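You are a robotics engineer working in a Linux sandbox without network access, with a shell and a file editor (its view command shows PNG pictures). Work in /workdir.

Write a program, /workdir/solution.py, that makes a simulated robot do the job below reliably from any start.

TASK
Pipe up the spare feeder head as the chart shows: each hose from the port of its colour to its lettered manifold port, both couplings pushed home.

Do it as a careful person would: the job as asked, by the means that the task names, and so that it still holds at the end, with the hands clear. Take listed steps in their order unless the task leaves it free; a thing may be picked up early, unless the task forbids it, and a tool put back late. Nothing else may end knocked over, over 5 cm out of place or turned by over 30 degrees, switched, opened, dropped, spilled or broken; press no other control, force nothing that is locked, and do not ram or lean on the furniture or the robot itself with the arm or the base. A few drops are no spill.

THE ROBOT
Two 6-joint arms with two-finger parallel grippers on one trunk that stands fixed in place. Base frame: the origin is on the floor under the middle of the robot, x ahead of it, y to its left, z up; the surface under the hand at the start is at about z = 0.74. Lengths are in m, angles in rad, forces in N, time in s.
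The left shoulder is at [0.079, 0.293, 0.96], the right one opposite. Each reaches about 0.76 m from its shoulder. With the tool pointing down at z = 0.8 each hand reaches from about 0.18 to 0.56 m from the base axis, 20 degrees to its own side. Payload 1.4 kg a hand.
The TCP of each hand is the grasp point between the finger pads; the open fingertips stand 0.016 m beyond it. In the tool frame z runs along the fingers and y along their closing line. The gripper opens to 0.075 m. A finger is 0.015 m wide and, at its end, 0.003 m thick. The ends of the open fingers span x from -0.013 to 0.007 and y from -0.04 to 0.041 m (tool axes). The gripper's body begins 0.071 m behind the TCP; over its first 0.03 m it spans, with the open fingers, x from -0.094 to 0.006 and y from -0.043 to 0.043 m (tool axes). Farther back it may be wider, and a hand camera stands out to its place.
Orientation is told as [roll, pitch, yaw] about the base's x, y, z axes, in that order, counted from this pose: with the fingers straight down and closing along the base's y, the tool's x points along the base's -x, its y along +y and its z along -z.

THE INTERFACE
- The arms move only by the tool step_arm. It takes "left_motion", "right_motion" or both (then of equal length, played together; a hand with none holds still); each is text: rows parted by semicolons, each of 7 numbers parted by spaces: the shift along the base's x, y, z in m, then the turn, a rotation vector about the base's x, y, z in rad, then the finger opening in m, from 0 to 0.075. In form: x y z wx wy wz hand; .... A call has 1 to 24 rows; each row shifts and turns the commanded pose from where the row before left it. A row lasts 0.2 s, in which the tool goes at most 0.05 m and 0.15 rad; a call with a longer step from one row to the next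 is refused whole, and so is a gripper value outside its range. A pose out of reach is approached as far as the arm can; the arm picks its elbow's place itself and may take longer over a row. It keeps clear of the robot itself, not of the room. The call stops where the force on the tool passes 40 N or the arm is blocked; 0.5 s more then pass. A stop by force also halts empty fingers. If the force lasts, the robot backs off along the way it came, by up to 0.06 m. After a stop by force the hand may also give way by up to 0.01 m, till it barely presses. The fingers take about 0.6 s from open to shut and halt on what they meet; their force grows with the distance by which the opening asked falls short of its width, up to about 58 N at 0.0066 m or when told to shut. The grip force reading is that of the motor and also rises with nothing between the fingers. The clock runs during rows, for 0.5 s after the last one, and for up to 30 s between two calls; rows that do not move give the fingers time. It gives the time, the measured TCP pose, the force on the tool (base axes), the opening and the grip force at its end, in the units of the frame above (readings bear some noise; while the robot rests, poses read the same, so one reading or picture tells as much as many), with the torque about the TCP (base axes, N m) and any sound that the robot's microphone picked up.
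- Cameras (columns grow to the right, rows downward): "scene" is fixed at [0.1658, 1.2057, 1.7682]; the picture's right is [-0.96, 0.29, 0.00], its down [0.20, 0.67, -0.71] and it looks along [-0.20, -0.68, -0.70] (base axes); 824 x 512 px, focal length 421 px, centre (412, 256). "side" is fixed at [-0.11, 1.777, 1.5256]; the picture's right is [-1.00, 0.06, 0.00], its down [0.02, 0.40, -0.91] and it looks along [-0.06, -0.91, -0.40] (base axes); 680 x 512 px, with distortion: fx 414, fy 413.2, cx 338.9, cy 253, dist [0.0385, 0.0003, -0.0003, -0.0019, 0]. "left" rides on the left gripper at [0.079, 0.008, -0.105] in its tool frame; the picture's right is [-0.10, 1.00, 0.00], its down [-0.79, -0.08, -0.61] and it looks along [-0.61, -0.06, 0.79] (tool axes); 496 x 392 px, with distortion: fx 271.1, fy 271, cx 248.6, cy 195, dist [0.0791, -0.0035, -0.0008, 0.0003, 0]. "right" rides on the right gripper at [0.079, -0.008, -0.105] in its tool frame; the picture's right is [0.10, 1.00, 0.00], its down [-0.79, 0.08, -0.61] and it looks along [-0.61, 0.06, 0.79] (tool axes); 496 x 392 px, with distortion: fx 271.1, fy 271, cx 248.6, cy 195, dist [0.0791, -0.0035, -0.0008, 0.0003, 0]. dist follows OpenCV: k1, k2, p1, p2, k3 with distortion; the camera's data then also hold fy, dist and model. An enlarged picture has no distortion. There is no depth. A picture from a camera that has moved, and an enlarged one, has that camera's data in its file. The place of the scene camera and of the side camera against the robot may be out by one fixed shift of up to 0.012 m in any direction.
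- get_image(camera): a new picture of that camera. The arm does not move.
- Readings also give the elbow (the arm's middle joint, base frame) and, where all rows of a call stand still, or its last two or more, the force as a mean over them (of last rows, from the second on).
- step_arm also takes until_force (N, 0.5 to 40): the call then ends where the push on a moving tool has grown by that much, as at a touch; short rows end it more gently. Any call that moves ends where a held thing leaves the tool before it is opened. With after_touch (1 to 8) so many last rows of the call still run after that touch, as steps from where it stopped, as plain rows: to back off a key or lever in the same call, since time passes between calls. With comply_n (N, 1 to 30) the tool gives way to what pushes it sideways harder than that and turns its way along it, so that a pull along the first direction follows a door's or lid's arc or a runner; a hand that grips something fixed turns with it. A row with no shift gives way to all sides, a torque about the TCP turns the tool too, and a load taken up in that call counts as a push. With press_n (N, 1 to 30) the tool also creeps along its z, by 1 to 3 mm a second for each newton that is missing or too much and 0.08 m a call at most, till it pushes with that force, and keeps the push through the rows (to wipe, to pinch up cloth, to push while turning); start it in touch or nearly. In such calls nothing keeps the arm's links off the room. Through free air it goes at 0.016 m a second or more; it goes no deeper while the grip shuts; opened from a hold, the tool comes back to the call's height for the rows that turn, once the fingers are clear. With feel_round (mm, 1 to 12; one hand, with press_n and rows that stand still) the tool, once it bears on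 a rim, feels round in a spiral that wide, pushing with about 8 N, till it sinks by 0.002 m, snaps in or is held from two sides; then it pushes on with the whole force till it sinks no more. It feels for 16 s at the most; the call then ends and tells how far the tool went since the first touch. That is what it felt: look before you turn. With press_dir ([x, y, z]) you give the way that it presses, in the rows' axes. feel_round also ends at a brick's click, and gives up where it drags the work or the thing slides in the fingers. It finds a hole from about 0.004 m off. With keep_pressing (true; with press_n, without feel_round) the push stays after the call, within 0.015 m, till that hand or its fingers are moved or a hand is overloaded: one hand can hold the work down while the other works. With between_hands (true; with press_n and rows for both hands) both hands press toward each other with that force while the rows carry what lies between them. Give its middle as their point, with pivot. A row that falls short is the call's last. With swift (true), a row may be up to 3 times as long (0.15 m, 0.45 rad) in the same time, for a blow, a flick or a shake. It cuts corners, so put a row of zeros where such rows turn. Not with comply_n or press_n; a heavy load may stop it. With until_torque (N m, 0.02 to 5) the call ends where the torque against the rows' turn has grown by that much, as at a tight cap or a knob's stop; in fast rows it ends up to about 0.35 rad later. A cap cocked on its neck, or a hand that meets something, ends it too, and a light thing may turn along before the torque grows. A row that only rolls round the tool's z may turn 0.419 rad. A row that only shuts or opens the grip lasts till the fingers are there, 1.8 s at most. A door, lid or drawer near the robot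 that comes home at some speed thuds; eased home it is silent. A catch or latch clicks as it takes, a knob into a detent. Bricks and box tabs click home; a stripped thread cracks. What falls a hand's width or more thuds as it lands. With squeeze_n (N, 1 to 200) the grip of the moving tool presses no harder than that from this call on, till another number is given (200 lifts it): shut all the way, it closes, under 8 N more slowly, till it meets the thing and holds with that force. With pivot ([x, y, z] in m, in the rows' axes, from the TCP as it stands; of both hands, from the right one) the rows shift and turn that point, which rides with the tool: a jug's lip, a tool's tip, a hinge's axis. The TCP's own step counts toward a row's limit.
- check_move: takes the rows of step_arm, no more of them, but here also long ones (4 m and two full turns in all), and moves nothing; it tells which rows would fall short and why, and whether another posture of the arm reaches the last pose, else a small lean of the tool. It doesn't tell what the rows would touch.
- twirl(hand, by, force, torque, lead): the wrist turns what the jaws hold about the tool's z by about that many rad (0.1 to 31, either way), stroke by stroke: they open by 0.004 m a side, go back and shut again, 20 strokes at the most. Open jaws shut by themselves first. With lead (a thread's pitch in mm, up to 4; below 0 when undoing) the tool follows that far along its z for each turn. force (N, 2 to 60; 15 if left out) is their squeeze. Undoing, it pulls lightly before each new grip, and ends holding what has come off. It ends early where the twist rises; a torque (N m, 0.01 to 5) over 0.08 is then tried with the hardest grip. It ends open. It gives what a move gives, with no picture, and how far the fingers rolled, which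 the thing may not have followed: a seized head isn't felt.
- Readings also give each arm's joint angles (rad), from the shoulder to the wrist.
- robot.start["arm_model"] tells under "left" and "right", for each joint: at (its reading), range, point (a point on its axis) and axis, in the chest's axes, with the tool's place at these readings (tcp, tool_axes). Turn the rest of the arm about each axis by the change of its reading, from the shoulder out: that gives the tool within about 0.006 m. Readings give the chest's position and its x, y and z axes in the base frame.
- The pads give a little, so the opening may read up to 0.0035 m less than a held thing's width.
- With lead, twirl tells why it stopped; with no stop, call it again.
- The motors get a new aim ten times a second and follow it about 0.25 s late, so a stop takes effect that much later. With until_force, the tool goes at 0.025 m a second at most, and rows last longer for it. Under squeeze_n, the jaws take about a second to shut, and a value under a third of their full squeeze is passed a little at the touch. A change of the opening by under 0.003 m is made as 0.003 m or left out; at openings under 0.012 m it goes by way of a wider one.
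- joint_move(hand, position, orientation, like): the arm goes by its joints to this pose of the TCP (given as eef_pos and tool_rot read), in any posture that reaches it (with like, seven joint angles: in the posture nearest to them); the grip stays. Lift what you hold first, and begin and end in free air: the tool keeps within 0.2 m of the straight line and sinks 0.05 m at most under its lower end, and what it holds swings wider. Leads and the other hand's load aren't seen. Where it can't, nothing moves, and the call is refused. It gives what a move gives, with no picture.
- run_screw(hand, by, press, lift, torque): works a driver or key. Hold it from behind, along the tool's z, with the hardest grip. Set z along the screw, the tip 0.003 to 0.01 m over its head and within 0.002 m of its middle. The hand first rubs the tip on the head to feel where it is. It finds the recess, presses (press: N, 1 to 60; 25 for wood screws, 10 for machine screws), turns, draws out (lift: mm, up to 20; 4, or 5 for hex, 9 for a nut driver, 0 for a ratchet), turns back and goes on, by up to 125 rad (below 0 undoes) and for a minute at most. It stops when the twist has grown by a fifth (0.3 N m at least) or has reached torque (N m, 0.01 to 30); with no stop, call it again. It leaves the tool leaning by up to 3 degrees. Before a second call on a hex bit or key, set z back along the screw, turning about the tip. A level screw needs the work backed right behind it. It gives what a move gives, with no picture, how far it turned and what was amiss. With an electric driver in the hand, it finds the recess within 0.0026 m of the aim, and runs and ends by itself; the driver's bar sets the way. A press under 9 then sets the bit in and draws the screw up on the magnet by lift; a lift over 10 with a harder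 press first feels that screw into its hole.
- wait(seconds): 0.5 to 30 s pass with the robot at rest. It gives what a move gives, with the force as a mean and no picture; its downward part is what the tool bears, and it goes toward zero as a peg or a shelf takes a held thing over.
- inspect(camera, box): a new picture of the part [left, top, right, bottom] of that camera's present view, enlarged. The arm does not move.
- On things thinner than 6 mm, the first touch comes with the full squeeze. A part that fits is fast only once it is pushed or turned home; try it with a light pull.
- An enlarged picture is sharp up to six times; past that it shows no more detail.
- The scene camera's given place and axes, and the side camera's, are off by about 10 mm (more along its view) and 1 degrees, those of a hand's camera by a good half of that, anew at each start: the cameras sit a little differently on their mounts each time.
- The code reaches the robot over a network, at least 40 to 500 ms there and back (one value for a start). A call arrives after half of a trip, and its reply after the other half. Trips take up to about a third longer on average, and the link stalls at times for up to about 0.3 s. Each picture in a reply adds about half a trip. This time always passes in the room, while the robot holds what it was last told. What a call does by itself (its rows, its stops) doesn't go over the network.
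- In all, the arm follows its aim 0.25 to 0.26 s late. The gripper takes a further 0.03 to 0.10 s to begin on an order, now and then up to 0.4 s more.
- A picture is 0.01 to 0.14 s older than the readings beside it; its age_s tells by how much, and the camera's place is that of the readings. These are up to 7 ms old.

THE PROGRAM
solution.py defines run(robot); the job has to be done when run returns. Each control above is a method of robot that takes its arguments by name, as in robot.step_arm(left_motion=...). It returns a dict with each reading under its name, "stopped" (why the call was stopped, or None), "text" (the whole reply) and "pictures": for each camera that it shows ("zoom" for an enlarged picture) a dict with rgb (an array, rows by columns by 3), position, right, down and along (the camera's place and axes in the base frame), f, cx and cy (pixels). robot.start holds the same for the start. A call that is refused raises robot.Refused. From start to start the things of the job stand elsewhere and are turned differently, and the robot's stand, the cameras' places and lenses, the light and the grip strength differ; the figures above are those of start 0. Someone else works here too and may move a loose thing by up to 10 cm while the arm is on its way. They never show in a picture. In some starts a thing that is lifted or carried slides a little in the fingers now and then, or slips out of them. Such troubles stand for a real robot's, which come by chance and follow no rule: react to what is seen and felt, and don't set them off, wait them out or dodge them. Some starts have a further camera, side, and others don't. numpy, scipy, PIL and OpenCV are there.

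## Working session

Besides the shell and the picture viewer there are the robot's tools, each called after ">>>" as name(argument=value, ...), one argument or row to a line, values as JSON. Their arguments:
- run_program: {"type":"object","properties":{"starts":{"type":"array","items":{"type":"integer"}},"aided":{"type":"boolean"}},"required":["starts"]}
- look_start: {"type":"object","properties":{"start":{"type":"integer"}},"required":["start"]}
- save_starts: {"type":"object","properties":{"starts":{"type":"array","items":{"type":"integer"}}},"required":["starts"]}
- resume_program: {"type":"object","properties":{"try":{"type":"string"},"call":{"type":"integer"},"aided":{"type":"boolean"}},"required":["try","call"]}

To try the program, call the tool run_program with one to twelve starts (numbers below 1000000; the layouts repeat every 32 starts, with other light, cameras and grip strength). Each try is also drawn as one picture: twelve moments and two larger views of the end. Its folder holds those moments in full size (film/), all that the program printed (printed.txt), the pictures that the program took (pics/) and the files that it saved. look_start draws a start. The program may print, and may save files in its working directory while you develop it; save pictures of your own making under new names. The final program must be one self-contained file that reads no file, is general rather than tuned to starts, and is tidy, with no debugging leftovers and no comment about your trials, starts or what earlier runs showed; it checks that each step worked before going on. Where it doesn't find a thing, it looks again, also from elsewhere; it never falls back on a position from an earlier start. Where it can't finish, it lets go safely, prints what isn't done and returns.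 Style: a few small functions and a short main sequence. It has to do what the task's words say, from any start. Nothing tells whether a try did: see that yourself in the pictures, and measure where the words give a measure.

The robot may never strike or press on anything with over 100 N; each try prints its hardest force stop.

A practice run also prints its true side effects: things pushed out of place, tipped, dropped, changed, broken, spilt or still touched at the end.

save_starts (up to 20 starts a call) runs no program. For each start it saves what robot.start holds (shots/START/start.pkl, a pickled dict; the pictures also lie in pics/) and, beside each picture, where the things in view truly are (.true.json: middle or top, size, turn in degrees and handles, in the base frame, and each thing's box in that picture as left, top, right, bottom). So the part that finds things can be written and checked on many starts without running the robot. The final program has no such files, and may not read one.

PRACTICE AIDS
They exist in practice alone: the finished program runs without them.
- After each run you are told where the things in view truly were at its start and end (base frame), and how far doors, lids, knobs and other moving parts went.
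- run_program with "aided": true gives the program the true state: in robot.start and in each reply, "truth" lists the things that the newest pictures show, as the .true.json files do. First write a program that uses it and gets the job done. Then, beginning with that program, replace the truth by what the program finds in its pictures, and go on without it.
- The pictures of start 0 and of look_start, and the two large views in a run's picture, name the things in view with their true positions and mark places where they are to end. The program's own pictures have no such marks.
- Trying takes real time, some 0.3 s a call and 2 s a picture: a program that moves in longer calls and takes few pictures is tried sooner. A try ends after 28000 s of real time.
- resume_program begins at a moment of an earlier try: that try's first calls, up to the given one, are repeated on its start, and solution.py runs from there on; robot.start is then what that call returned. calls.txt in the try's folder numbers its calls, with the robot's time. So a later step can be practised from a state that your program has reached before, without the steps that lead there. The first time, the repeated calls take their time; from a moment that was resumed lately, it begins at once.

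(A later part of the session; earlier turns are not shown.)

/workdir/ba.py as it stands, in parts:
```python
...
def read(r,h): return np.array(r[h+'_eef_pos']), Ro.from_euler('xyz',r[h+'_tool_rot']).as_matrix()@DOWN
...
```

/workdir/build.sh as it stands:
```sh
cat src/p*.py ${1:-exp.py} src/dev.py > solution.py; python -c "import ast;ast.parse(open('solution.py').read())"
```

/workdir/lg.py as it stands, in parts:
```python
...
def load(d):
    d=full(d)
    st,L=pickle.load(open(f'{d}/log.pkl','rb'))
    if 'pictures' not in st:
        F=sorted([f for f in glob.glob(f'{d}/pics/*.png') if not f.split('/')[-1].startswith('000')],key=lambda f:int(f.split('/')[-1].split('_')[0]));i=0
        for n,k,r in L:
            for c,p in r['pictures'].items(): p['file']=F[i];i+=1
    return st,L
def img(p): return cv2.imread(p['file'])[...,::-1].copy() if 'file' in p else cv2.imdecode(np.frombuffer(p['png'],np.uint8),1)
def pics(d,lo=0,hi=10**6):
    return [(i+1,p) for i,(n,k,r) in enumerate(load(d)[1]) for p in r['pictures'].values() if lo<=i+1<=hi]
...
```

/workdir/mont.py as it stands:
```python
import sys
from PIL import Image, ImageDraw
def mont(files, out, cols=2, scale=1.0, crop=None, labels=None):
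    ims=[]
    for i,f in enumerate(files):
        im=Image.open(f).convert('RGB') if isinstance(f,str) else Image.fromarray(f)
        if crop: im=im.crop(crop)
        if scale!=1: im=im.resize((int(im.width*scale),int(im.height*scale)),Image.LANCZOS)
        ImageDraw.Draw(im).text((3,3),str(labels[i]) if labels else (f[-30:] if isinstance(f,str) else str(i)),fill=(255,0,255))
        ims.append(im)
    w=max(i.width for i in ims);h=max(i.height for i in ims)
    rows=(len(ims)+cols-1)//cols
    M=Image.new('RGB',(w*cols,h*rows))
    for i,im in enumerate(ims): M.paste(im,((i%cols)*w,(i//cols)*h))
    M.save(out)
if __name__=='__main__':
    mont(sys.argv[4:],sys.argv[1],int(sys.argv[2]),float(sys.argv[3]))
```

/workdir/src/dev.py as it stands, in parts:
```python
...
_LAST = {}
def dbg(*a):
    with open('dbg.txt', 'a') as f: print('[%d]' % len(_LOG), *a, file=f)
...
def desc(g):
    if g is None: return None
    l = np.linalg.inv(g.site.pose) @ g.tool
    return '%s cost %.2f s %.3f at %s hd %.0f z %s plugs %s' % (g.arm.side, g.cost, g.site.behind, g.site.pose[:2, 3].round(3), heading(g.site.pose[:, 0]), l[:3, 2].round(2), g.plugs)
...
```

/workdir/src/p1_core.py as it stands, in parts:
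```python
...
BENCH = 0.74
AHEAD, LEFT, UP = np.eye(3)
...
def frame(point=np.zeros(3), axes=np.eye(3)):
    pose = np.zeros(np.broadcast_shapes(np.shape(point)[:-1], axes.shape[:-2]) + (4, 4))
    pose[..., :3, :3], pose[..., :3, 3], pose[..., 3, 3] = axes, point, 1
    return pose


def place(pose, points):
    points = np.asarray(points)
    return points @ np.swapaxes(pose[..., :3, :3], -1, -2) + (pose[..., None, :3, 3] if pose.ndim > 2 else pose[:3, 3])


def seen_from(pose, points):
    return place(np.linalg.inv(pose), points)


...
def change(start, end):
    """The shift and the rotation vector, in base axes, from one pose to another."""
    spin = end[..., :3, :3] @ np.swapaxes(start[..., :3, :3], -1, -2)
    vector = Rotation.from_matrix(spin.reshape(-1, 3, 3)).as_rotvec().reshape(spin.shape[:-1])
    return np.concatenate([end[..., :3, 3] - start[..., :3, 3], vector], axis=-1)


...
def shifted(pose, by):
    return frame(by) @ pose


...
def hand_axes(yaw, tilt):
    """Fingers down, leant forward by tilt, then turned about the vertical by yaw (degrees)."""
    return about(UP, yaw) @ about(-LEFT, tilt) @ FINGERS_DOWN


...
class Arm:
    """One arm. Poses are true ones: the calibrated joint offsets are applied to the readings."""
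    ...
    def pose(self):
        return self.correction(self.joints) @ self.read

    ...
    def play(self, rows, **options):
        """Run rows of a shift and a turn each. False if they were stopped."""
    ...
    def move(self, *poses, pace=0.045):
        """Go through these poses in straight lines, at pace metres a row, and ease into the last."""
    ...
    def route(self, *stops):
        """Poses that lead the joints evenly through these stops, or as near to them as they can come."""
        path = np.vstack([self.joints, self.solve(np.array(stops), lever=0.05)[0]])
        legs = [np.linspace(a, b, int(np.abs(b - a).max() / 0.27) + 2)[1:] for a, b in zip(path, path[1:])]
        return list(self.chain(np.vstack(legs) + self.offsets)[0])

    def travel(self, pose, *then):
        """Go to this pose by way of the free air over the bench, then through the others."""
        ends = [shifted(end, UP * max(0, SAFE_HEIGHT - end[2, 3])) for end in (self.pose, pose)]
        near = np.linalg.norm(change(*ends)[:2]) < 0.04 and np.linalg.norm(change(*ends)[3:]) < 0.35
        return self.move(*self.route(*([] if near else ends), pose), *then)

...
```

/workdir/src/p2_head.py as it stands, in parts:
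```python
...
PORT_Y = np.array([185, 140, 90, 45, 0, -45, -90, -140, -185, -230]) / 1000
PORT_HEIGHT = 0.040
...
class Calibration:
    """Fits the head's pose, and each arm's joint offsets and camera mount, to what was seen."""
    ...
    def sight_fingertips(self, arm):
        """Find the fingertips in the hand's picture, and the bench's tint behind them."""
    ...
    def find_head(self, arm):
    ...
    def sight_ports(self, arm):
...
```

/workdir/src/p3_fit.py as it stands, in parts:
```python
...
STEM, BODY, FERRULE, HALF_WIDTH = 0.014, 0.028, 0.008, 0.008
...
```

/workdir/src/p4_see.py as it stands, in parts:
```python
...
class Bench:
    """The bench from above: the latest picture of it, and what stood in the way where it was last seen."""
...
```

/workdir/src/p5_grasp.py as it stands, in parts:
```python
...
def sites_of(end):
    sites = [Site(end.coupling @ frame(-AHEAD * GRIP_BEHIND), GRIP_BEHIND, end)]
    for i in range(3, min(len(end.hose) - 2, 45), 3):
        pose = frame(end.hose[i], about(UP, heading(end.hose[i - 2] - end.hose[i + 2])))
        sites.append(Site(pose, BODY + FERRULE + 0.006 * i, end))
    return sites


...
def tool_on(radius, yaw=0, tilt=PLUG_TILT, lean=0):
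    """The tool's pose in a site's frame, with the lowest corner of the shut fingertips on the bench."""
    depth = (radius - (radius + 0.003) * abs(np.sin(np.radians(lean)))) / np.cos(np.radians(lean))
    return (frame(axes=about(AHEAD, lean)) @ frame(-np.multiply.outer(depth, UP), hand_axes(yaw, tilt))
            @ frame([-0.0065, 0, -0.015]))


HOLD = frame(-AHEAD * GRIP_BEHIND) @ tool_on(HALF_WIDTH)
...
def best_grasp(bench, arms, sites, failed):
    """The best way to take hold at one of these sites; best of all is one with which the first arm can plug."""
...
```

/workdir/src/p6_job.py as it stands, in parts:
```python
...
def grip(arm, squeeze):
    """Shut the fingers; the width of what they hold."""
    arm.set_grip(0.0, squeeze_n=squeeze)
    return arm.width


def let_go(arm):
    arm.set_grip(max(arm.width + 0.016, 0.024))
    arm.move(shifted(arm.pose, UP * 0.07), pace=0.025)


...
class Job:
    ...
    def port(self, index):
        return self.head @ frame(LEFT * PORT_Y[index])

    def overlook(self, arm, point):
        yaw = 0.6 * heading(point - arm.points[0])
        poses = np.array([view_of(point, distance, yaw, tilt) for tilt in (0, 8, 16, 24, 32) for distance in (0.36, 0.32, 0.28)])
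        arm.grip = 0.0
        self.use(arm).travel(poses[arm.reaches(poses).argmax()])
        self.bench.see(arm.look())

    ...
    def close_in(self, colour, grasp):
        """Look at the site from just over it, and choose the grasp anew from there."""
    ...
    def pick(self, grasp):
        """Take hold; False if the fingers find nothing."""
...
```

View /workdir/v/a.png

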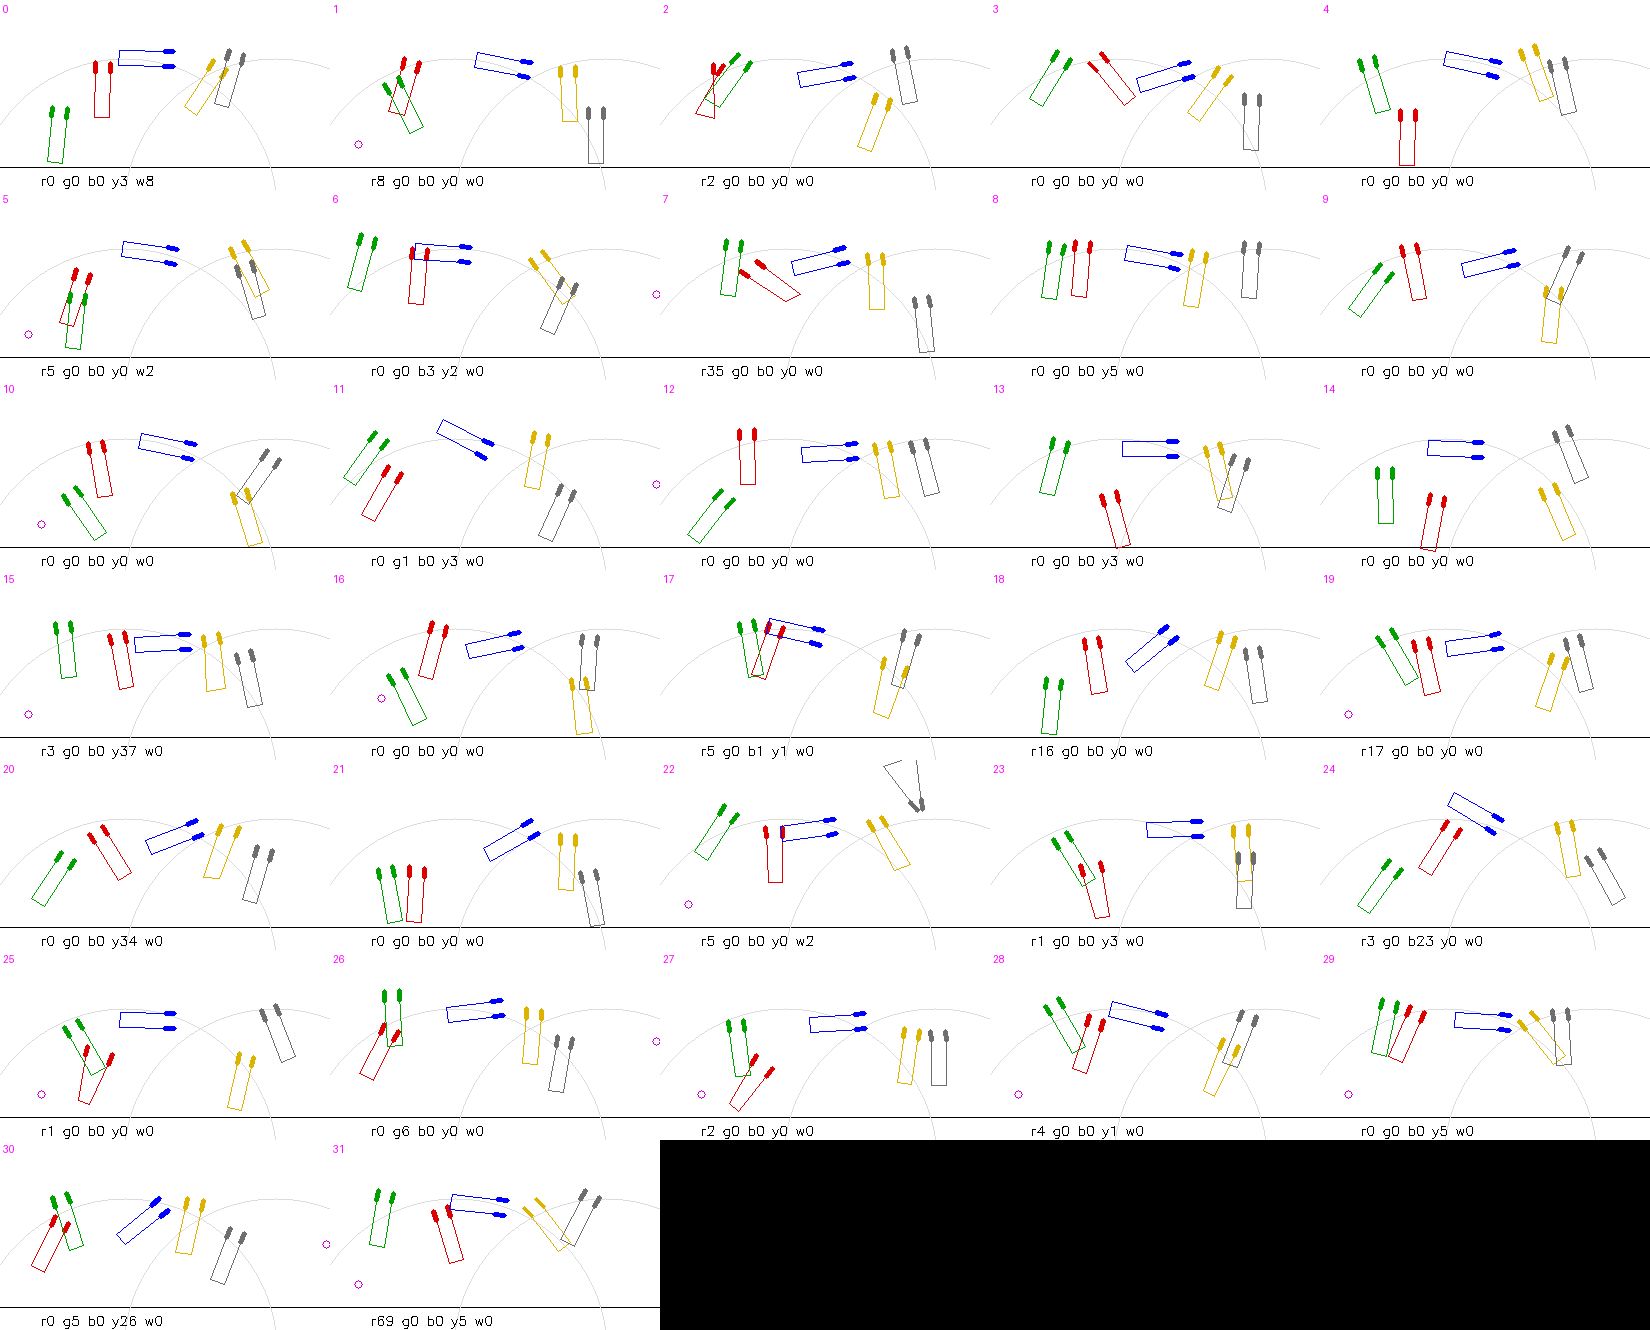

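```bash
cd /workdir && cat > exp.py <<'E'


def rel(job, colour):
    _ = job.arms[0].robot.get_image(camera="scene")
    out = []
    for t in _LAST.get('truth') or []:
        if t['name'].startswith(colour + ' coupling') or t['name'].startswith(colour + ' hose'):
            p = seen_from(job.head, np.array(t['centre'])) * 1000
            out.append('%s(%.0f %.0f %.0f%s)' % (t['name'].split()[1][0], p[0], p[1], t['centre'][2] * 1000 - 740, ' h%.0f t%.0f' % ((t['yaw'] + 270) % 360 - 180, t['tilt']) if 'coupling' in t['name'] else ''))
    return ' '.join(out)


def run(robot):
    arms = [Arm(robot, "left"), Arm(robot, "right")]
    job, arm = Job(arms), arms[0]
    cal = Calibration(arms)
    cal.sight_fingertips(arm); cal.find_head(arm); cal.sight_ports(arm)
    job.head, job.bench = cal.head, Bench(cal.head)
    T = [t for t in robot.start['truth'] if t['name'] in ('green coupling', 'red coupling')]
    t = min(T, key=lambda t: np.hypot(t['centre'][0] - 0.06, t['centre'][1] - 0.3))
    colour = t['name'].split()[0]
    job.overlook(arm, np.array(t['centre']))
    ends = sorted(job.bench.ends(colour), key=lambda e: e.coupling[1, 3])
    hand = int(robot.start['left_eef_pos'][0] * 10000) % 3 == 0
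    grasp = best_grasp(job.bench, [arm], [sites_of(ends[-1 if hand else 0])[0]], [])
    grasp = job.close_in(colour, grasp)
    dbg('LEFT-END' if hand else 'RIGHT-END', len(ends), desc(grasp))
    job.pick(grasp)

    def W(x, y, h, tilt, yaw=0):
        return frame(place(job.head, [x, y, h - PORT_HEIGHT]), hand_axes(yaw, tilt))
    for n, (index, y, back) in enumerate(((9, 0.01, 0.13), (7, 0.09, 0.13), (5, 0.18, 0.13), (3, 0.27, 0.13), (9, 0.01, 0.2), (7, 0.09, 0.2), (5, 0.18, 0.2), (3, 0.27, 0.2))):
        p = arm.pose[:3, 3]
        up = frame([p[0] + 0.0, p[1] * 0.5 + 0.15 if n else p[1], BENCH + 0.54], hand_axes(0, 78))
        ok = arm.move(shifted(arm.pose, UP * 0.04), *arm.route(up, W(-0.05, y, 0.52, 75)), pace=0.035)
        hang = rel(job, colour)
        goal = job.port(index) @ frame([-0.046, 0, 0]) @ HOLD
        ok &= arm.move(*arm.route(W(-0.05, y, 0.46, 70), W(-0.05 - back, y - 0.02, 0.30, 50), W(-0.17, PORT_Y[index] * 0.7 + 0.3 * y, 0.12, 35), shifted(goal, AHEAD * -0.03)), goal, pace=0.025)
        dbg('P', index, y, back, ok, arm.width, 'hang', hang)
        dbg('   laid', rel(job, colour))
    arm.move(W(-0.08, 0.15, 0.03, 30), pace=0.02)
    let_go(arm)
E
sh build.sh
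```

```text
(no output)
```

>>> run_program(
  starts=[0,4,12,13,14,18],
  aided=true,
)

```text
start 0: the program ran to its end; ended at 210 s after 77 calls; force stops 0; side effects: none; picture: runs/025_start0/film.png
truly, at the start (base frame, m): green hose middle [0.326, 0.572, 0.744]; green coupling middle [0.452, 0.591, 0.748], turned -95.0 degrees; green coupling middle [0.447, 0.531, 0.748], turned -95.0 degrees; red hose middle [0.51, 0.415, 0.744]; red coupling middle [0.629, 0.417, 0.748], turned -92.0 degrees; red coupling middle [0.628, 0.357, 0.748], turned -92.0 degrees; blue hose middle [0.667, 0.249, 0.744]; blue coupling middle [0.695, 0.124, 0.748], turned 179.0 degrees; blue coupling middle [0.635, 0.125, 0.748], turned 179.0 degrees; yellow hose middle [0.525, -0.094, 0.747]; yellow coupling middle [0.64, -0.045, 0.748], turned -123.0 degrees; yellow coupling middle [0.607, -0.096, 0.749], turned -123.0 degrees; white hose middle [0.567, -0.11, 0.752]; white coupling middle [0.68, -0.112, 0.748], turned -106.0 degrees; white coupling middle [0.663, -0.17, 0.748], turned -106.0 degrees; end cone middle [0.483, -0.605, 0.751], turned -90.0 degrees
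truly, at the end (base frame, m): green hose middle [0.272, 0.273, 0.677]; green coupling middle [0.274, 0.274, 0.492], turned 19.0 degrees; green coupling middle [0.419, 0.327, 0.749], turned -161.0 degrees; red hose middle [0.51, 0.415, 0.744]; red coupling middle [0.629, 0.417, 0.748], turned -92.0 degrees; red coupling middle [0.628, 0.357, 0.748], turned -92.0 degrees; blue hose middle [0.667, 0.249, 0.744]; blue coupling middle [0.695, 0.124, 0.748], turned 179.0 degrees; blue coupling middle [0.635, 0.125, 0.748], turned 179.0 degrees; yellow hose middle [0.525, -0.094, 0.747]; yellow coupling middle [0.64, -0.045, 0.748], turned -123.0 degrees; yellow coupling middle [0.607, -0.096, 0.749], turned -123.0 degrees; white hose middle [0.567, -0.11, 0.752]; white coupling middle [0.68, -0.112, 0.748], turned -106.0 degrees; white coupling middle [0.663, -0.17, 0.748], turned -106.0 degrees; thumb nut middle [0.388, 0.646, 0.748], turned -90.0 degrees

start 4: the program ran to its end; ended at 192 s after 76 calls; force stops 0; side effects: none; picture: runs/025_start4/film.png
truly, at the start (base frame, m): green hose middle [0.527, 0.571, 0.744]; green coupling middle [0.637, 0.636, 0.748], turned -73.0 degrees; green coupling middle [0.655, 0.578, 0.748], turned -73.0 degrees; red hose middle [0.315, 0.449, 0.744]; red coupling middle [0.439, 0.477, 0.748], turned -91.0 degrees; red coupling middle [0.438, 0.417, 0.748], turned -91.0 degrees; blue hose middle [0.651, 0.225, 0.744]; blue coupling middle [0.654, 0.098, 0.748], turned 168.0 degrees; blue coupling middle [0.596, 0.11, 0.748], turned 168.0 degrees; yellow hose middle [0.575, -0.079, 0.744]; yellow coupling middle [0.681, -0.008, 0.748], turned -70.0 degrees; yellow coupling middle [0.701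, -0.065, 0.748], turned -70.0 degrees; white hose middle [0.52, -0.18, 0.744]; white coupling middle [0.634, -0.123, 0.748], turned -77.0 degrees; white coupling middle [0.647, -0.182, 0.748], turned -77.0 degrees; end cone middle [0.483, -0.555, 0.751], turned -90.0 degrees
truly, at the end (base frame, m): green hose middle [0.527, 0.571, 0.744]; green coupling middle [0.637, 0.636, 0.748], turned -73.0 degrees; green coupling middle [0.655, 0.578, 0.748], turned -73.0 degrees; red hose middle [0.258, 0.336, 0.674]; red coupling middle [0.41, 0.365, 0.749], turned 10.0 degrees; red coupling middle [0.259, 0.336, 0.486], turned -168.0 degrees; blue hose middle [0.651, 0.225, 0.744]; blue coupling middle [0.654, 0.098, 0.748], turned 168.0 degrees; blue coupling middle [0.596, 0.11, 0.748], turned 168.0 degrees; yellow hose middle [0.575, -0.079, 0.744]; yellow coupling middle [0.681, -0.008, 0.748], turned -70.0 degrees; yellow coupling middle [0.701, -0.065, 0.748], turned -70.0 degrees; white hose middle [0.52, -0.18, 0.744]; white coupling middle [0.647, -0.182, 0.748], turned -77.0 degrees; thumb nut middle [0.388, 0.696, 0.748], turned -90.0 degrees; end cone middle [0.483, -0.555, 0.751], turned -90.0 degrees

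start 12: the program ran to its end; ended at 200 s after 77 calls; force stops 0; side effects: none; picture: runs/025_start12/film.png
truly, at the start (base frame, m): green hose middle [0.321, 0.613, 0.744]; green coupling middle [0.442, 0.568, 0.748], turned -127.0 degrees; green coupling middle [0.406, 0.52, 0.748], turned -127.0 degrees; red hose middle [0.558, 0.447, 0.744]; red coupling middle [0.68, 0.483, 0.748], turned -88.0 degrees; red coupling middle [0.683, 0.423, 0.748], turned -88.0 degrees; blue hose middle [0.603, 0.157, 0.744]; blue coupling middle [0.643, 0.035, 0.748], turned -176.0 degrees; blue coupling middle [0.583, 0.031, 0.748], turned -176.0 degrees; yellow hose middle [0.507, -0.123, 0.744]; yellow coupling middle [0.622, -0.063, 0.748], turned -80.0 degrees; yellow coupling middle [0.632, -0.122, 0.748], turned -80.0 degrees; white hose middle [0.517, -0.269, 0.744]; white coupling middle [0.629, -0.208, 0.748], turned -75.0 degrees; white coupling middle [0.644, -0.266, 0.748], turned -75.0 degrees; end cone middle [0.483, -0.605, 0.751], turned -90.0 degrees
truly, at the end (base frame, m): green hose middle [0.262, 0.276, 0.677]; green coupling middle [0.414, 0.316, 0.748], turned -23.0 degrees; green coupling middle [0.257, 0.279, 0.492], turned -163.0 degrees; red hose middle [0.558, 0.447, 0.744]; red coupling middle [0.68, 0.483, 0.748], turned -88.0 degrees; red coupling middle [0.683, 0.423, 0.748], turned -88.0 degrees; blue hose middle [0.603, 0.157, 0.744]; blue coupling middle [0.643, 0.035, 0.748], turned -176.0 degrees; blue coupling middle [0.583, 0.031, 0.748], turned -176.0 degrees; yellow hose middle [0.507, -0.123, 0.744]; yellow coupling middle [0.622, -0.063, 0.748], turned -80.0 degrees; yellow coupling middle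 [0.632, -0.122, 0.748], turned -80.0 degrees; white hose middle [0.517, -0.269, 0.744]; white coupling middle [0.629, -0.208, 0.748], turned -75.0 degrees; white coupling middle [0.644, -0.266, 0.748], turned -75.0 degrees; thumb nut middle [0.388, 0.646, 0.748], turned -90.0 degrees

start 13: the program ran to its end; ended at 183 s after 75 calls; force stops 0; side effects: none; picture: runs/025_start13/film.png
truly, at the start (base frame, m): green hose middle [0.518, 0.552, 0.744]; green coupling middle [0.645, 0.55, 0.748], turned -105.0 degrees; green coupling middle [0.63, 0.492, 0.748], turned -105.0 degrees; red hose middle [0.307, 0.285, 0.744]; red coupling middle [0.418, 0.347, 0.748], turned -75.0 degrees; red coupling middle [0.434, 0.29, 0.748], turned -75.0 degrees; blue hose middle [0.622, 0.194, 0.744]; blue coupling middle [0.653, 0.071, 0.748], turned -180.0 degrees; blue coupling middle [0.593, 0.07, 0.748], turned -180.0 degrees; yellow hose middle [0.505, -0.141, 0.747]; yellow coupling middle [0.612, -0.065, 0.748], turned -77.0 degrees; yellow coupling middle [0.625, -0.124, 0.748], turned -77.0 degrees; white hose middle [0.453, -0.16, 0.744]; white coupling middle [0.58, -0.17, 0.749], turned -108.0 degrees; white coupling middle [0.561, -0.227, 0.748], turned -108.0 degrees; end cone middle [0.483, -0.605, 0.751], turned -90.0 degrees
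truly, at the end (base frame, m): green hose middle [0.518, 0.552, 0.744]; green coupling middle [0.645, 0.55, 0.748], turned -105.0 degrees; green coupling middle [0.63, 0.492, 0.748], turned -105.0 degrees; red hose middle [0.266, 0.28, 0.676]; red coupling middle [0.412, 0.324, 0.749], turned -7.0 degrees; red coupling middle [0.28, 0.26, 0.492], turned -166.0 degrees; blue hose middle [0.622, 0.194, 0.744]; blue coupling middle [0.653, 0.071, 0.748], turned -180.0 degrees; yellow hose middle [0.505, -0.141, 0.747]; yellow coupling middle [0.612, -0.065, 0.748], turned -77.0 degrees; yellow coupling middle [0.625, -0.124, 0.748], turned -77.0 degrees; white hose middle [0.453, -0.16, 0.744]; thumb nut middle [0.388, 0.646, 0.748], turned -90.0 degrees; sheet sensor middle [0.525, 0.665, 0.774], turned -90.0 degrees; jogger pad middle [0.323, 0.685, 0.751], turned 0.0 degrees; end cone middle [0.483, -0.605, 0.751], turned -90.0 degrees

start 14: the program ran to its end; ended at 192 s after 75 calls; force stops 0; side effects: none; picture: runs/025_start14/film.png
truly, at the start (base frame, m): green hose middle [0.402, 0.536, 0.744]; green coupling middle [0.525, 0.569, 0.748], turned -89.0 degrees; green coupling middle [0.526, 0.509, 0.748], turned -89.0 degrees; red hose middle [0.295, 0.355, 0.744]; red coupling middle [0.423, 0.363, 0.748], turned -100.0 degrees; red coupling middle [0.412, 0.304, 0.748], turned -100.0 degrees; blue hose middle [0.625, 0.292, 0.744]; blue coupling middle [0.651, 0.168, 0.748], turned 178.0 degrees; blue coupling middle [0.591, 0.169, 0.748], turned 178.0 degrees; yellow hose middle [0.34, -0.167, 0.744]; yellow coupling middle [0.442, -0.09, 0.748], turned -67.0 degrees; yellow coupling middle [0.465, -0.145, 0.748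], turned -67.0 degrees; white hose middle [0.569, -0.218, 0.744]; white coupling middle [0.673, -0.144, 0.748], turned -68.0 degrees; white coupling middle [0.695, -0.199, 0.748], turned -68.0 degrees; end cone middle [0.483, -0.605, 0.751], turned -90.0 degrees
truly, at the end (base frame, m): green hose middle [0.402, 0.536, 0.744]; green coupling middle [0.525, 0.569, 0.748], turned -89.0 degrees; green coupling middle [0.526, 0.509, 0.748], turned -89.0 degrees; red hose middle [0.289, 0.243, 0.744]; red coupling middle [0.41, 0.322, 0.748], turned -76.0 degrees; red coupling middle [0.403, 0.145, 0.748], turned -116.0 degrees; blue hose middle [0.625, 0.292, 0.744]; blue coupling middle [0.651, 0.168, 0.748], turned 178.0 degrees; blue coupling middle [0.591, 0.169, 0.748], turned 178.0 degrees; yellow hose middle [0.347, -0.17, 0.744]; yellow coupling middle [0.465, -0.127, 0.748], turned -81.0 degrees; yellow coupling middle [0.466, -0.146, 0.748], turned -67.0 degrees; white hose middle [0.569, -0.218, 0.744]; white coupling middle [0.673, -0.144, 0.748], turned -68.0 degrees; white coupling middle [0.695, -0.199, 0.748], turned -68.0 degrees; thumb nut middle [0.388, 0.646, 0.748], turned -90.0 degrees

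start 18: the program ran to its end; ended at 184 s after 77 calls; force stops 0; side effects: none; picture: runs/025_start18/film.png
truly, at the start (base frame, m): green hose middle [0.32, 0.558, 0.744]; green coupling middle [0.446, 0.576, 0.748], turned -95.0 degrees; green coupling middle [0.44, 0.516, 0.748], turned -95.0 degrees; red hose middle [0.488, 0.375, 0.76]; red coupling middle [0.602, 0.421, 0.749], turned -82.0 degrees; red coupling middle [0.61, 0.363, 0.749], turned -80.0 degrees; blue hose middle [0.594, 0.197, 0.744]; blue coupling middle [0.663, 0.105, 0.748], turned -140.0 degrees; blue coupling middle [0.617, 0.067, 0.748], turned -140.0 degrees; yellow hose middle [0.498, -0.122, 0.744]; yellow coupling middle [0.629, -0.12, 0.748], turned -108.0 degrees; yellow coupling middle [0.61, -0.177, 0.748], turned -108.0 degrees; white hose middle [0.445, -0.269, 0.744]; white coupling middle [0.563, -0.223, 0.748], turned -82.0 degrees; white coupling middle [0.571, -0.282, 0.748], turned -82.0 degrees; end cone middle [0.483, -0.605, 0.751], turned -90.0 degrees
truly, at the end (base frame, m): green hose middle [0.264, 0.273, 0.676]; green coupling middle [0.266, 0.27, 0.49], turned 18.0 degrees; green coupling middle [0.41, 0.328, 0.749], turned -163.0 degrees; red hose middle [0.488, 0.376, 0.76]; red coupling middle [0.602, 0.421, 0.749], turned -82.0 degrees; red coupling middle [0.61, 0.363, 0.749], turned -80.0 degrees; blue hose middle [0.594, 0.197, 0.744]; blue coupling middle [0.663, 0.105, 0.748], turned -140.0 degrees; blue coupling middle [0.617, 0.067, 0.748], turned -140.0 degrees; yellow hose middle [0.498, -0.122, 0.744]; yellow coupling middle [0.629, -0.12, 0.748], turned -108.0 degrees; yellow coupling middle [0.61, -0.177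, 0.748], turned -108.0 degrees; white hose middle [0.445, -0.269, 0.744]; white coupling middle [0.563, -0.223, 0.748], turned -82.0 degrees; white coupling middle [0.571, -0.282, 0.748], turned -82.0 degrees; thumb nut middle [0.388, 0.646, 0.748], turned -90.0 degrees
```

```bash
cd /workdir; for s in 0 12 14; do grep -v -e cand -e sighting runs/025_start$s/dbg.txt | cut -c1-170; done; python - <<'E'
from lg import *
st,L=load('025_start0')
P=pics('025_start0',22,45)
mont([img(p)[0:400,100:520] for i,p in P if p['f']>400][:6],'v/a.png',3,1.2)
E
```

```text
[23] RIGHT-END 2 left cost 0.12 s 0.025 at [0.422 0.529] hd -8 z [ 0.5   0.   -0.87] plugs True
[25] down [ 0.2  0.1 -0.7 -0.1 -0.  -0.2] [-1.9 -0.8  4.9] None
[31] P 9 0.01 0.13 True 0.016 hang h(-93 15 321) c(-96 86 117 h161 t19) c(-27 16 520 h0 t133)
[32]    laid h(-186 -173 10) c(-121 -35 8 h46 t90) c(-41 -219 41 h1 t90)
[37] P 7 0.09 0.13 True 0.016 hang h(-94 82 320) c(-99 133 109 h165 t12) c(-28 96 520 h0 t133)
[38]    laid h(-187 -88 11) c(-129 53 8 h47 t90) c(-42 -132 43 h0 t91)
[43] P 5 0.18 0.13 True 0.016 hang h(-96 186 323) c(-99 260 121 h162 t19) c(-30 185 522 h1 t133)
[44]    laid h(-188 9 11) c(-128 151 8 h47 t90) c(-42 -37 42 h-1 t91)
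[49] P 3 0.27 0.13 True 0.016 hang h(-94 276 326) c(-94 352 126 h160 t21) c(-29 273 525 h0 t134)
[50]    laid h(-184 93 11) c(-102 211 8 h35 t90) c(-44 53 41 h0 t90)
[55] P 9 0.01 0.2 True 0.016 hang h(-86 8 321) c(-76 58 110 h160 t14) c(-27 18 522 h0 t133)
[56]    laid h(-178 -191 12) c(-86 -89 8 h28 t90) c(-40 -222 42 h0 t90)
[61] P 7 0.09 0.2 True 0.016 hang h(-91 93 321) c(-88 157 115 h161 t17) c(-28 97 521 h0 t133)
[62]    laid h(-185 -91 11) c(-116 41 8 h42 t90) c(-42 -132 42 h0 t90)
[67] P 5 0.18 0.2 True 0.016 hang h(-95 183 322) c(-93 252 118 h161 t18) c(-31 186 521 h0 t133)
[68]    laid h(-187 8 11) c(-120 143 8 h44 t90) c(-43 -37 43 h-1 t90)
[73] P 3 0.27 0.2 True 0.016 hang h(-92 276 325) c(-92 352 124 h161 t20) c(-27 275 524 h0 t134)
[74]    laid h(-197 67 -52) c(-193 118 -235 h84 t14) c(-45 52 41 h-1 t90)
[77] real 363 cpu 9
[23] LEFT-END 2 left cost 0.12 s 0.025 at [0.437 0.584] hd -35 z [ 0.5   0.   -0.87] plugs True
[25] down [ 0.1  0.2  1.9  0.  -0.4 -0.1] [-0.7  1.3  9.3] None
[31] P 9 0.01 0.13 True 0.0159 hang h(-106 26 314) c(-46 1 513 h-1 t133) c(-97 -2 99 h-160 t7)
[32]    laid h(-208 -259 12) c(-71 -236 43 h0 t91) c(-110 -341 9 h-25 t90)
[37] P 7 0.09 0.13 True 0.0159 hang h(-122 90 323) c(-45 85 520 h-1 t133) c(-144 29 117 h-165 t13)
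[38]    laid h(-201 -164 12) c(-70 -145 43 h0 t91) c(-87 -211 8 h-9 t90)
[43] P 5 0.18 0.13 True 0.0159 hang h(-101 178 318) c(-45 171 518 h0 t133) c(-80 129 110 h-155 t13)
[44]    laid h(-215 -46 -52) c(-68 -48 44 h0 t90) c(-201 -73 -237 h-88 t12)
[49] P 3 0.27 0.13 True 0.0159 hang h(-107 270 321) c(-45 263 521 h0 t134) c(-99 217 111 h-158 t11)
[50]    laid h(-204 21 13) c(-68 40 43 h0 t90) c(-102 -54 9 h-21 t90)
[55] P 9 0.01 0.2 True 0.0159 hang h(-111 17 321) c(-47 2 521 h-1 t134) c(-109 -25 108 h-159 t8)
[56]    laid h(-222 -241 -53) c(-71 -236 39 h1 t91) c(-217 -282 -237 h-89 t12)
[61] P 7 0.09 0.2 True 0.0159 hang h(-93 97 319) c(-46 82 520 h0 t133) c(-58 61 109 h-155 t15)
[62]    laid h(-218 -145 -53) c(-70 -144 42 h0 t90) c(-204 -179 -237 h-88 t13)
[67] P 5 0.18 0.2 True 0.0159 hang h(-112 172 321) c(-44 173 521 h0 t134) c(-116 110 114 h-157 t13)
[68]    laid h(-222 -51 -54) c(-69 -51 42 h0 t90) c(-226 -86 -242 h-94 t8)
[73] P 3 0.27 0.2 True 0.0159 hang h(-124 272 324) c(-44 264 521 h0 t134) c(-155 219 116 h-166 t12)
[74]    laid h(-219 37 -53) c(-70 38 42 h0 t90) c(-212 -5 -236 h-93 t13)
[77] real 374 cpu 9
[21] LEFT-END 2 left cost 0.12 s 0.025 at [0.407 0.36 ] hd -10 z [ 0.5  -0.   -0.87] plugs True
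[23] down [ 1.   0.5 -0.9  0.1 -0.1 -0.1] [-0.4  0.8  3.6] None
[29] P 9 0.01 0.13 True 0.016 hang h(-89 12 320) c(-36 13 521 h0 t135) c(-67 -56 116 h-158 t20)
[30]    laid h(-188 -235 11) c(-54 -222 39 h1 t91) c(-77 -266 8 h3 t90)
[35] P 7 0.09 0.13 True 0.016 hang h(-110 99 322) c(-38 93 521 h1 t134) c(-124 42 113 h-163 t14)
[36]    laid h(-194 -147 12) c(-51 -135 43 h0 t91) c(-121 -258 9 h-38 t90)
[41] P 5 0.18 0.13 True 0.016 hang h(-94 190 319) c(-39 185 521 h1 t134) c(-79 134 111 h-161 t16)
[42]    laid h(-187 -55 12) c(-53 -39 43 h0 t91) c(-85 -132 9 h-20 t90)
[47] P 3 0.27 0.13 True 0.016 hang h(-91 278 320) c(-37 274 521 h1 t134) c(-65 220 114 h-156 t18)
[48]    laid h(-204 53 -53) c(-55 51 44 h0 t91) c(-198 17 -240 h-93 t13)
[53] P 9 0.01 0.2 True 0.016 hang h(-119 41 325) c(-37 14 521 h0 t134) c(-160 13 112 h-172 t9)
[54]    laid h(-201 -221 -54) c(-53 -224 42 h1 t91) c(-187 -241 -241 h-87 t13)
[59] P 7 0.09 0.2 True 0.016 hang h(-84 112 317) c(-36 92 520 h1 t134) c(-57 81 104 h-160 t14)
[60]    laid h(-202 -130 -55) c(-54 -135 43 h0 t91) c(-194 -145 -244 h-88 t12)
[65] P 5 0.18 0.2 True 0.016 hang h(-94 182 318) c(-37 185 518 h1 t134) c(-75 114 114 h-154 t19)
[66]    laid h(-207 -36 -53) c(-55 -40 44 h0 t91) c(-213 -73 -242 h-96 t10)
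[71] P 3 0.27 0.2 True 0.016 hang h(-100 271 321) c(-37 275 521 h1 t134) c(-93 201 117 h-155 t18)
[72]    laid h(-181 18 13) c(-55 49 43 h0 t91) c(-64 -32 8 h-6 t90)
[75] real 361 cpu 8
```

View /workdir/v/a.png

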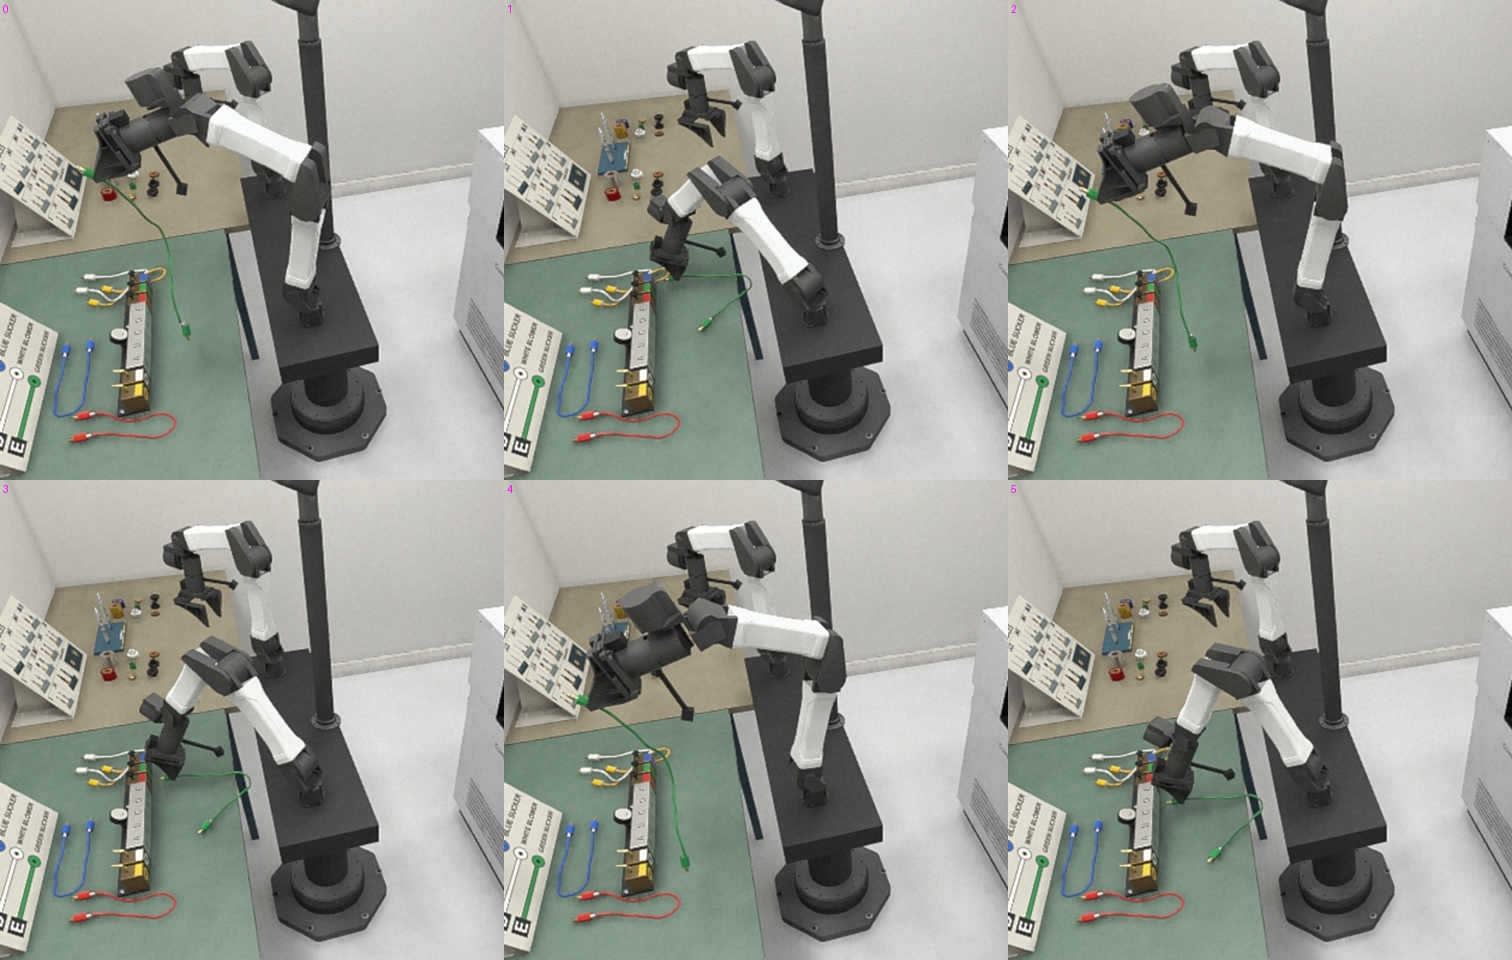

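```bash
cd /workdir
python - <<'E'
s=open('/workdir/exp.py').read()
a=s.index("    hand = int(")
s=s[:a]+'''    hand = abs(robot.start['truth'][0]['centre'][0] - 0.402) < 0.001 or any(abs(t['centre'][0] - 0.423) < 0.0006 for t in T)
    grasp = best_grasp(job.bench, [arm], [sites_of(ends[-1 if hand else 0])[0]], [])
    grasp = job.close_in(colour, grasp)
    dbg('LEFT-END' if hand else 'RIGHT-END', len(ends), desc(grasp))

    def W(x, y, h, tilt, yaw=0):
        return frame(place(job.head, [x, y, h - PORT_HEIGHT]), hand_axes(yaw, tilt))

    def touch(tool, force, step):
        arm.travel(shifted(tool, UP * 0.05), shifted(tool, UP * 0.008))
        f0 = arm.force
        arm.play([np.r_[0, 0, -step, 0, 0, 0]] * int(0.016 / step), until_force=force)
        dbg('touch', tool[:2, 3], force, step, (change(tool, arm.pose)[:3] * 1000).round(1), f0, arm.force, str(arm.reply['stopped'])[:70])
    for x, y, force, step in ((-0.15, -0.1, 5, 0.001), (-0.15, -0.1, 5, 0.002), (-0.15, -0.1, 8, 0.002), (-0.08, -0.2, 5, 0.001), (-0.08, -0.2, 5, 0.002)):
        touch(frame(place(job.head, [x, y, HALF_WIDTH - PORT_HEIGHT])) @ tool_on(HALF_WIDTH), force, step)
    touch(grasp.tool, 5, 0.001)
    grip(arm, 200)
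    V = [((-0.03, 0.2, 0), None), ((0.0, 0.2, 0), (-0.08, 0.16, 0)), ((0.0, 0.28, 0), (-0.08, 0.2, 0)), ((0.02, 0.14, 0), None),
         ((0.0, 0.22, 0), (-0.03, 0.2, 0)), ((0.0, 0.22, -25), (-0.05, 0.2, -25)), ((0.0, 0.22, 25), (-0.05, 0.2, 25))]
    for index in (7, 5):
        for n, (top, mid) in enumerate(V):
            p, y = arm.pose[:3, 3], PORT_Y[index]
            up = frame([p[0] + 0.0, p[1] * 0.5 + 0.15, BENCH + 0.50], hand_axes(0, 75))
            ok = arm.move(shifted(arm.pose, UP * 0.04), *arm.route(up, W(top[0], y + top[1], 0.50, 72, top[2])), pace=0.035)
            goal = job.port(index) @ frame([-0.046, 0, 0]) @ HOLD
            ok &= arm.move(*arm.route(W(top[0], y + top[1], 0.44, 66, top[2]), *([W(mid[0], y + mid[1], 0.28, 50, mid[2])] if mid else []), W(-0.10, y, 0.07, 30)), goal, pace=0.025)
            dbg('P', index, n, ok, rel(job, colour))
    arm.move(W(-0.08, 0.15, 0.03, 30), pace=0.02)
    let_go(arm)
'''
open('/workdir/exp.py','w').write(s)
E
sh build.sh
```

```text
(no output)
```

>>> run_program(
  starts=[0,18,14],
  aided=true,
)

```text
start 0: the program ran to its end; ended at 311 s after 109 calls; force stops 0; side effects: none; picture: runs/026_start0/film.png
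truly, at the start (base frame, m): green hose middle [0.326, 0.572, 0.744]; green coupling middle [0.452, 0.591, 0.748], turned -95.0 degrees; green coupling middle [0.447, 0.531, 0.748], turned -95.0 degrees; red hose middle [0.51, 0.415, 0.744]; red coupling middle [0.629, 0.417, 0.748], turned -92.0 degrees; red coupling middle [0.628, 0.357, 0.748], turned -92.0 degrees; blue hose middle [0.667, 0.249, 0.744]; blue coupling middle [0.695, 0.124, 0.748], turned 179.0 degrees; blue coupling middle [0.635, 0.125, 0.748], turned 179.0 degrees; yellow hose middle [0.525, -0.094, 0.747]; yellow coupling middle [0.64, -0.045, 0.748], turned -123.0 degrees; yellow coupling middle [0.607, -0.096, 0.749], turned -123.0 degrees; white hose middle [0.567, -0.11, 0.752]; white coupling middle [0.68, -0.112, 0.748], turned -106.0 degrees; white coupling middle [0.663, -0.17, 0.748], turned -106.0 degrees; end cone middle [0.483, -0.605, 0.751], turned -90.0 degrees
truly, at the end (base frame, m): green hose middle [0.293, 0.312, 0.744]; green coupling middle [0.416, 0.329, 0.748], turned -94.0 degrees; green coupling middle [0.416, 0.302, 0.748], turned -83.0 degrees; red hose middle [0.51, 0.415, 0.744]; red coupling middle [0.629, 0.417, 0.748], turned -92.0 degrees; red coupling middle [0.628, 0.357, 0.748], turned -92.0 degrees; blue hose middle [0.667, 0.249, 0.744]; blue coupling middle [0.695, 0.124, 0.748], turned 179.0 degrees; blue coupling middle [0.635, 0.125, 0.748], turned 179.0 degrees; yellow hose middle [0.525, -0.094, 0.747]; yellow coupling middle [0.64, -0.045, 0.748], turned -123.0 degrees; yellow coupling middle [0.607, -0.096, 0.749], turned -123.0 degrees; white hose middle [0.567, -0.11, 0.752]; white coupling middle [0.68, -0.112, 0.748], turned -106.0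 degrees; white coupling middle [0.663, -0.17, 0.748], turned -106.0 degrees; thumb nut middle [0.388, 0.646, 0.748], turned -90.0 degrees

start 18: the program ran to its end; ended at 274 s after 107 calls; force stops 0; side effects: none; picture: runs/026_start18/film.png
truly, at the start (base frame, m): green hose middle [0.32, 0.558, 0.744]; green coupling middle [0.446, 0.576, 0.748], turned -95.0 degrees; green coupling middle [0.44, 0.516, 0.748], turned -95.0 degrees; red hose middle [0.488, 0.375, 0.76]; red coupling middle [0.602, 0.421, 0.749], turned -82.0 degrees; red coupling middle [0.61, 0.363, 0.749], turned -80.0 degrees; blue hose middle [0.594, 0.197, 0.744]; blue coupling middle [0.663, 0.105, 0.748], turned -140.0 degrees; blue coupling middle [0.617, 0.067, 0.748], turned -140.0 degrees; yellow hose middle [0.498, -0.122, 0.744]; yellow coupling middle [0.629, -0.12, 0.748], turned -108.0 degrees; yellow coupling middle [0.61, -0.177, 0.748], turned -108.0 degrees; white hose middle [0.445, -0.269, 0.744]; white coupling middle [0.563, -0.223, 0.748], turned -82.0 degrees; white coupling middle [0.571, -0.282, 0.748], turned -82.0 degrees; end cone middle [0.483, -0.605, 0.751], turned -90.0 degrees
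truly, at the end (base frame, m): green hose middle [0.283, 0.314, 0.744]; green coupling middle [0.405, 0.338, 0.748], turned -92.0 degrees; green coupling middle [0.408, 0.303, 0.748], turned -82.0 degrees; red hose middle [0.478, 0.365, 0.768]; red coupling middle [0.59, 0.415, 0.749], turned -75.0 degrees; red coupling middle [0.595, 0.362, 0.75], turned -69.0 degrees; blue hose middle [0.594, 0.197, 0.744]; blue coupling middle [0.663, 0.105, 0.748], turned -140.0 degrees; blue coupling middle [0.617, 0.067, 0.748], turned -140.0 degrees; yellow hose middle [0.498, -0.122, 0.744]; yellow coupling middle [0.629, -0.12, 0.748], turned -108.0 degrees; yellow coupling middle [0.61, -0.177, 0.748], turned -108.0 degrees; white hose middle [0.445, -0.269, 0.744]; white coupling middle [0.563, -0.223, 0.748], turned -82.0 degrees; white coupling middle [0.571, -0.282, 0.748], turned -82.0 degrees; thumb nut middle [0.388, 0.646, 0.748], turned -90.0 degrees

start 14: the program ran to its end; ended at 288 s after 106 calls; force stops 0; side effects: none; picture: runs/026_start14/film.png
truly, at the start (base frame, m): green hose middle [0.402, 0.536, 0.744]; green coupling middle [0.525, 0.569, 0.748], turned -89.0 degrees; green coupling middle [0.526, 0.509, 0.748], turned -89.0 degrees; red hose middle [0.295, 0.355, 0.744]; red coupling middle [0.423, 0.363, 0.748], turned -100.0 degrees; red coupling middle [0.412, 0.304, 0.748], turned -100.0 degrees; blue hose middle [0.625, 0.292, 0.744]; blue coupling middle [0.651, 0.168, 0.748], turned 178.0 degrees; blue coupling middle [0.591, 0.169, 0.748], turned 178.0 degrees; yellow hose middle [0.34, -0.167, 0.744]; yellow coupling middle [0.442, -0.09, 0.748], turned -67.0 degrees; yellow coupling middle [0.465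, -0.145, 0.748], turned -67.0 degrees; white hose middle [0.569, -0.218, 0.744]; white coupling middle [0.673, -0.144, 0.748], turned -68.0 degrees; white coupling middle [0.695, -0.199, 0.748], turned -68.0 degrees; end cone middle [0.483, -0.605, 0.751], turned -90.0 degrees
truly, at the end (base frame, m): green hose middle [0.402, 0.536, 0.744]; green coupling middle [0.525, 0.569, 0.748], turned -89.0 degrees; green coupling middle [0.526, 0.509, 0.748], turned -89.0 degrees; red hose middle [0.294, 0.245, 0.744]; red coupling middle [0.416, 0.321, 0.748], turned -76.0 degrees; red coupling middle [0.408, 0.15, 0.748], turned -116.0 degrees; blue hose middle [0.625, 0.292, 0.744]; blue coupling middle [0.651, 0.168, 0.748], turned 178.0 degrees; blue coupling middle [0.591, 0.169, 0.748], turned 178.0 degrees; yellow hose middle [0.34, -0.168, 0.744]; yellow coupling middle [0.446, -0.102, 0.748], turned -74.0 degrees; yellow coupling middle [0.465, -0.145, 0.748], turned -67.0 degrees; white hose middle [0.569, -0.218, 0.744]; white coupling middle [0.673, -0.144, 0.748], turned -68.0 degrees; white coupling middle [0.695, -0.199, 0.748], turned -68.0 degrees; thumb nut middle [0.388, 0.646, 0.748], turned -90.0 degrees
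```

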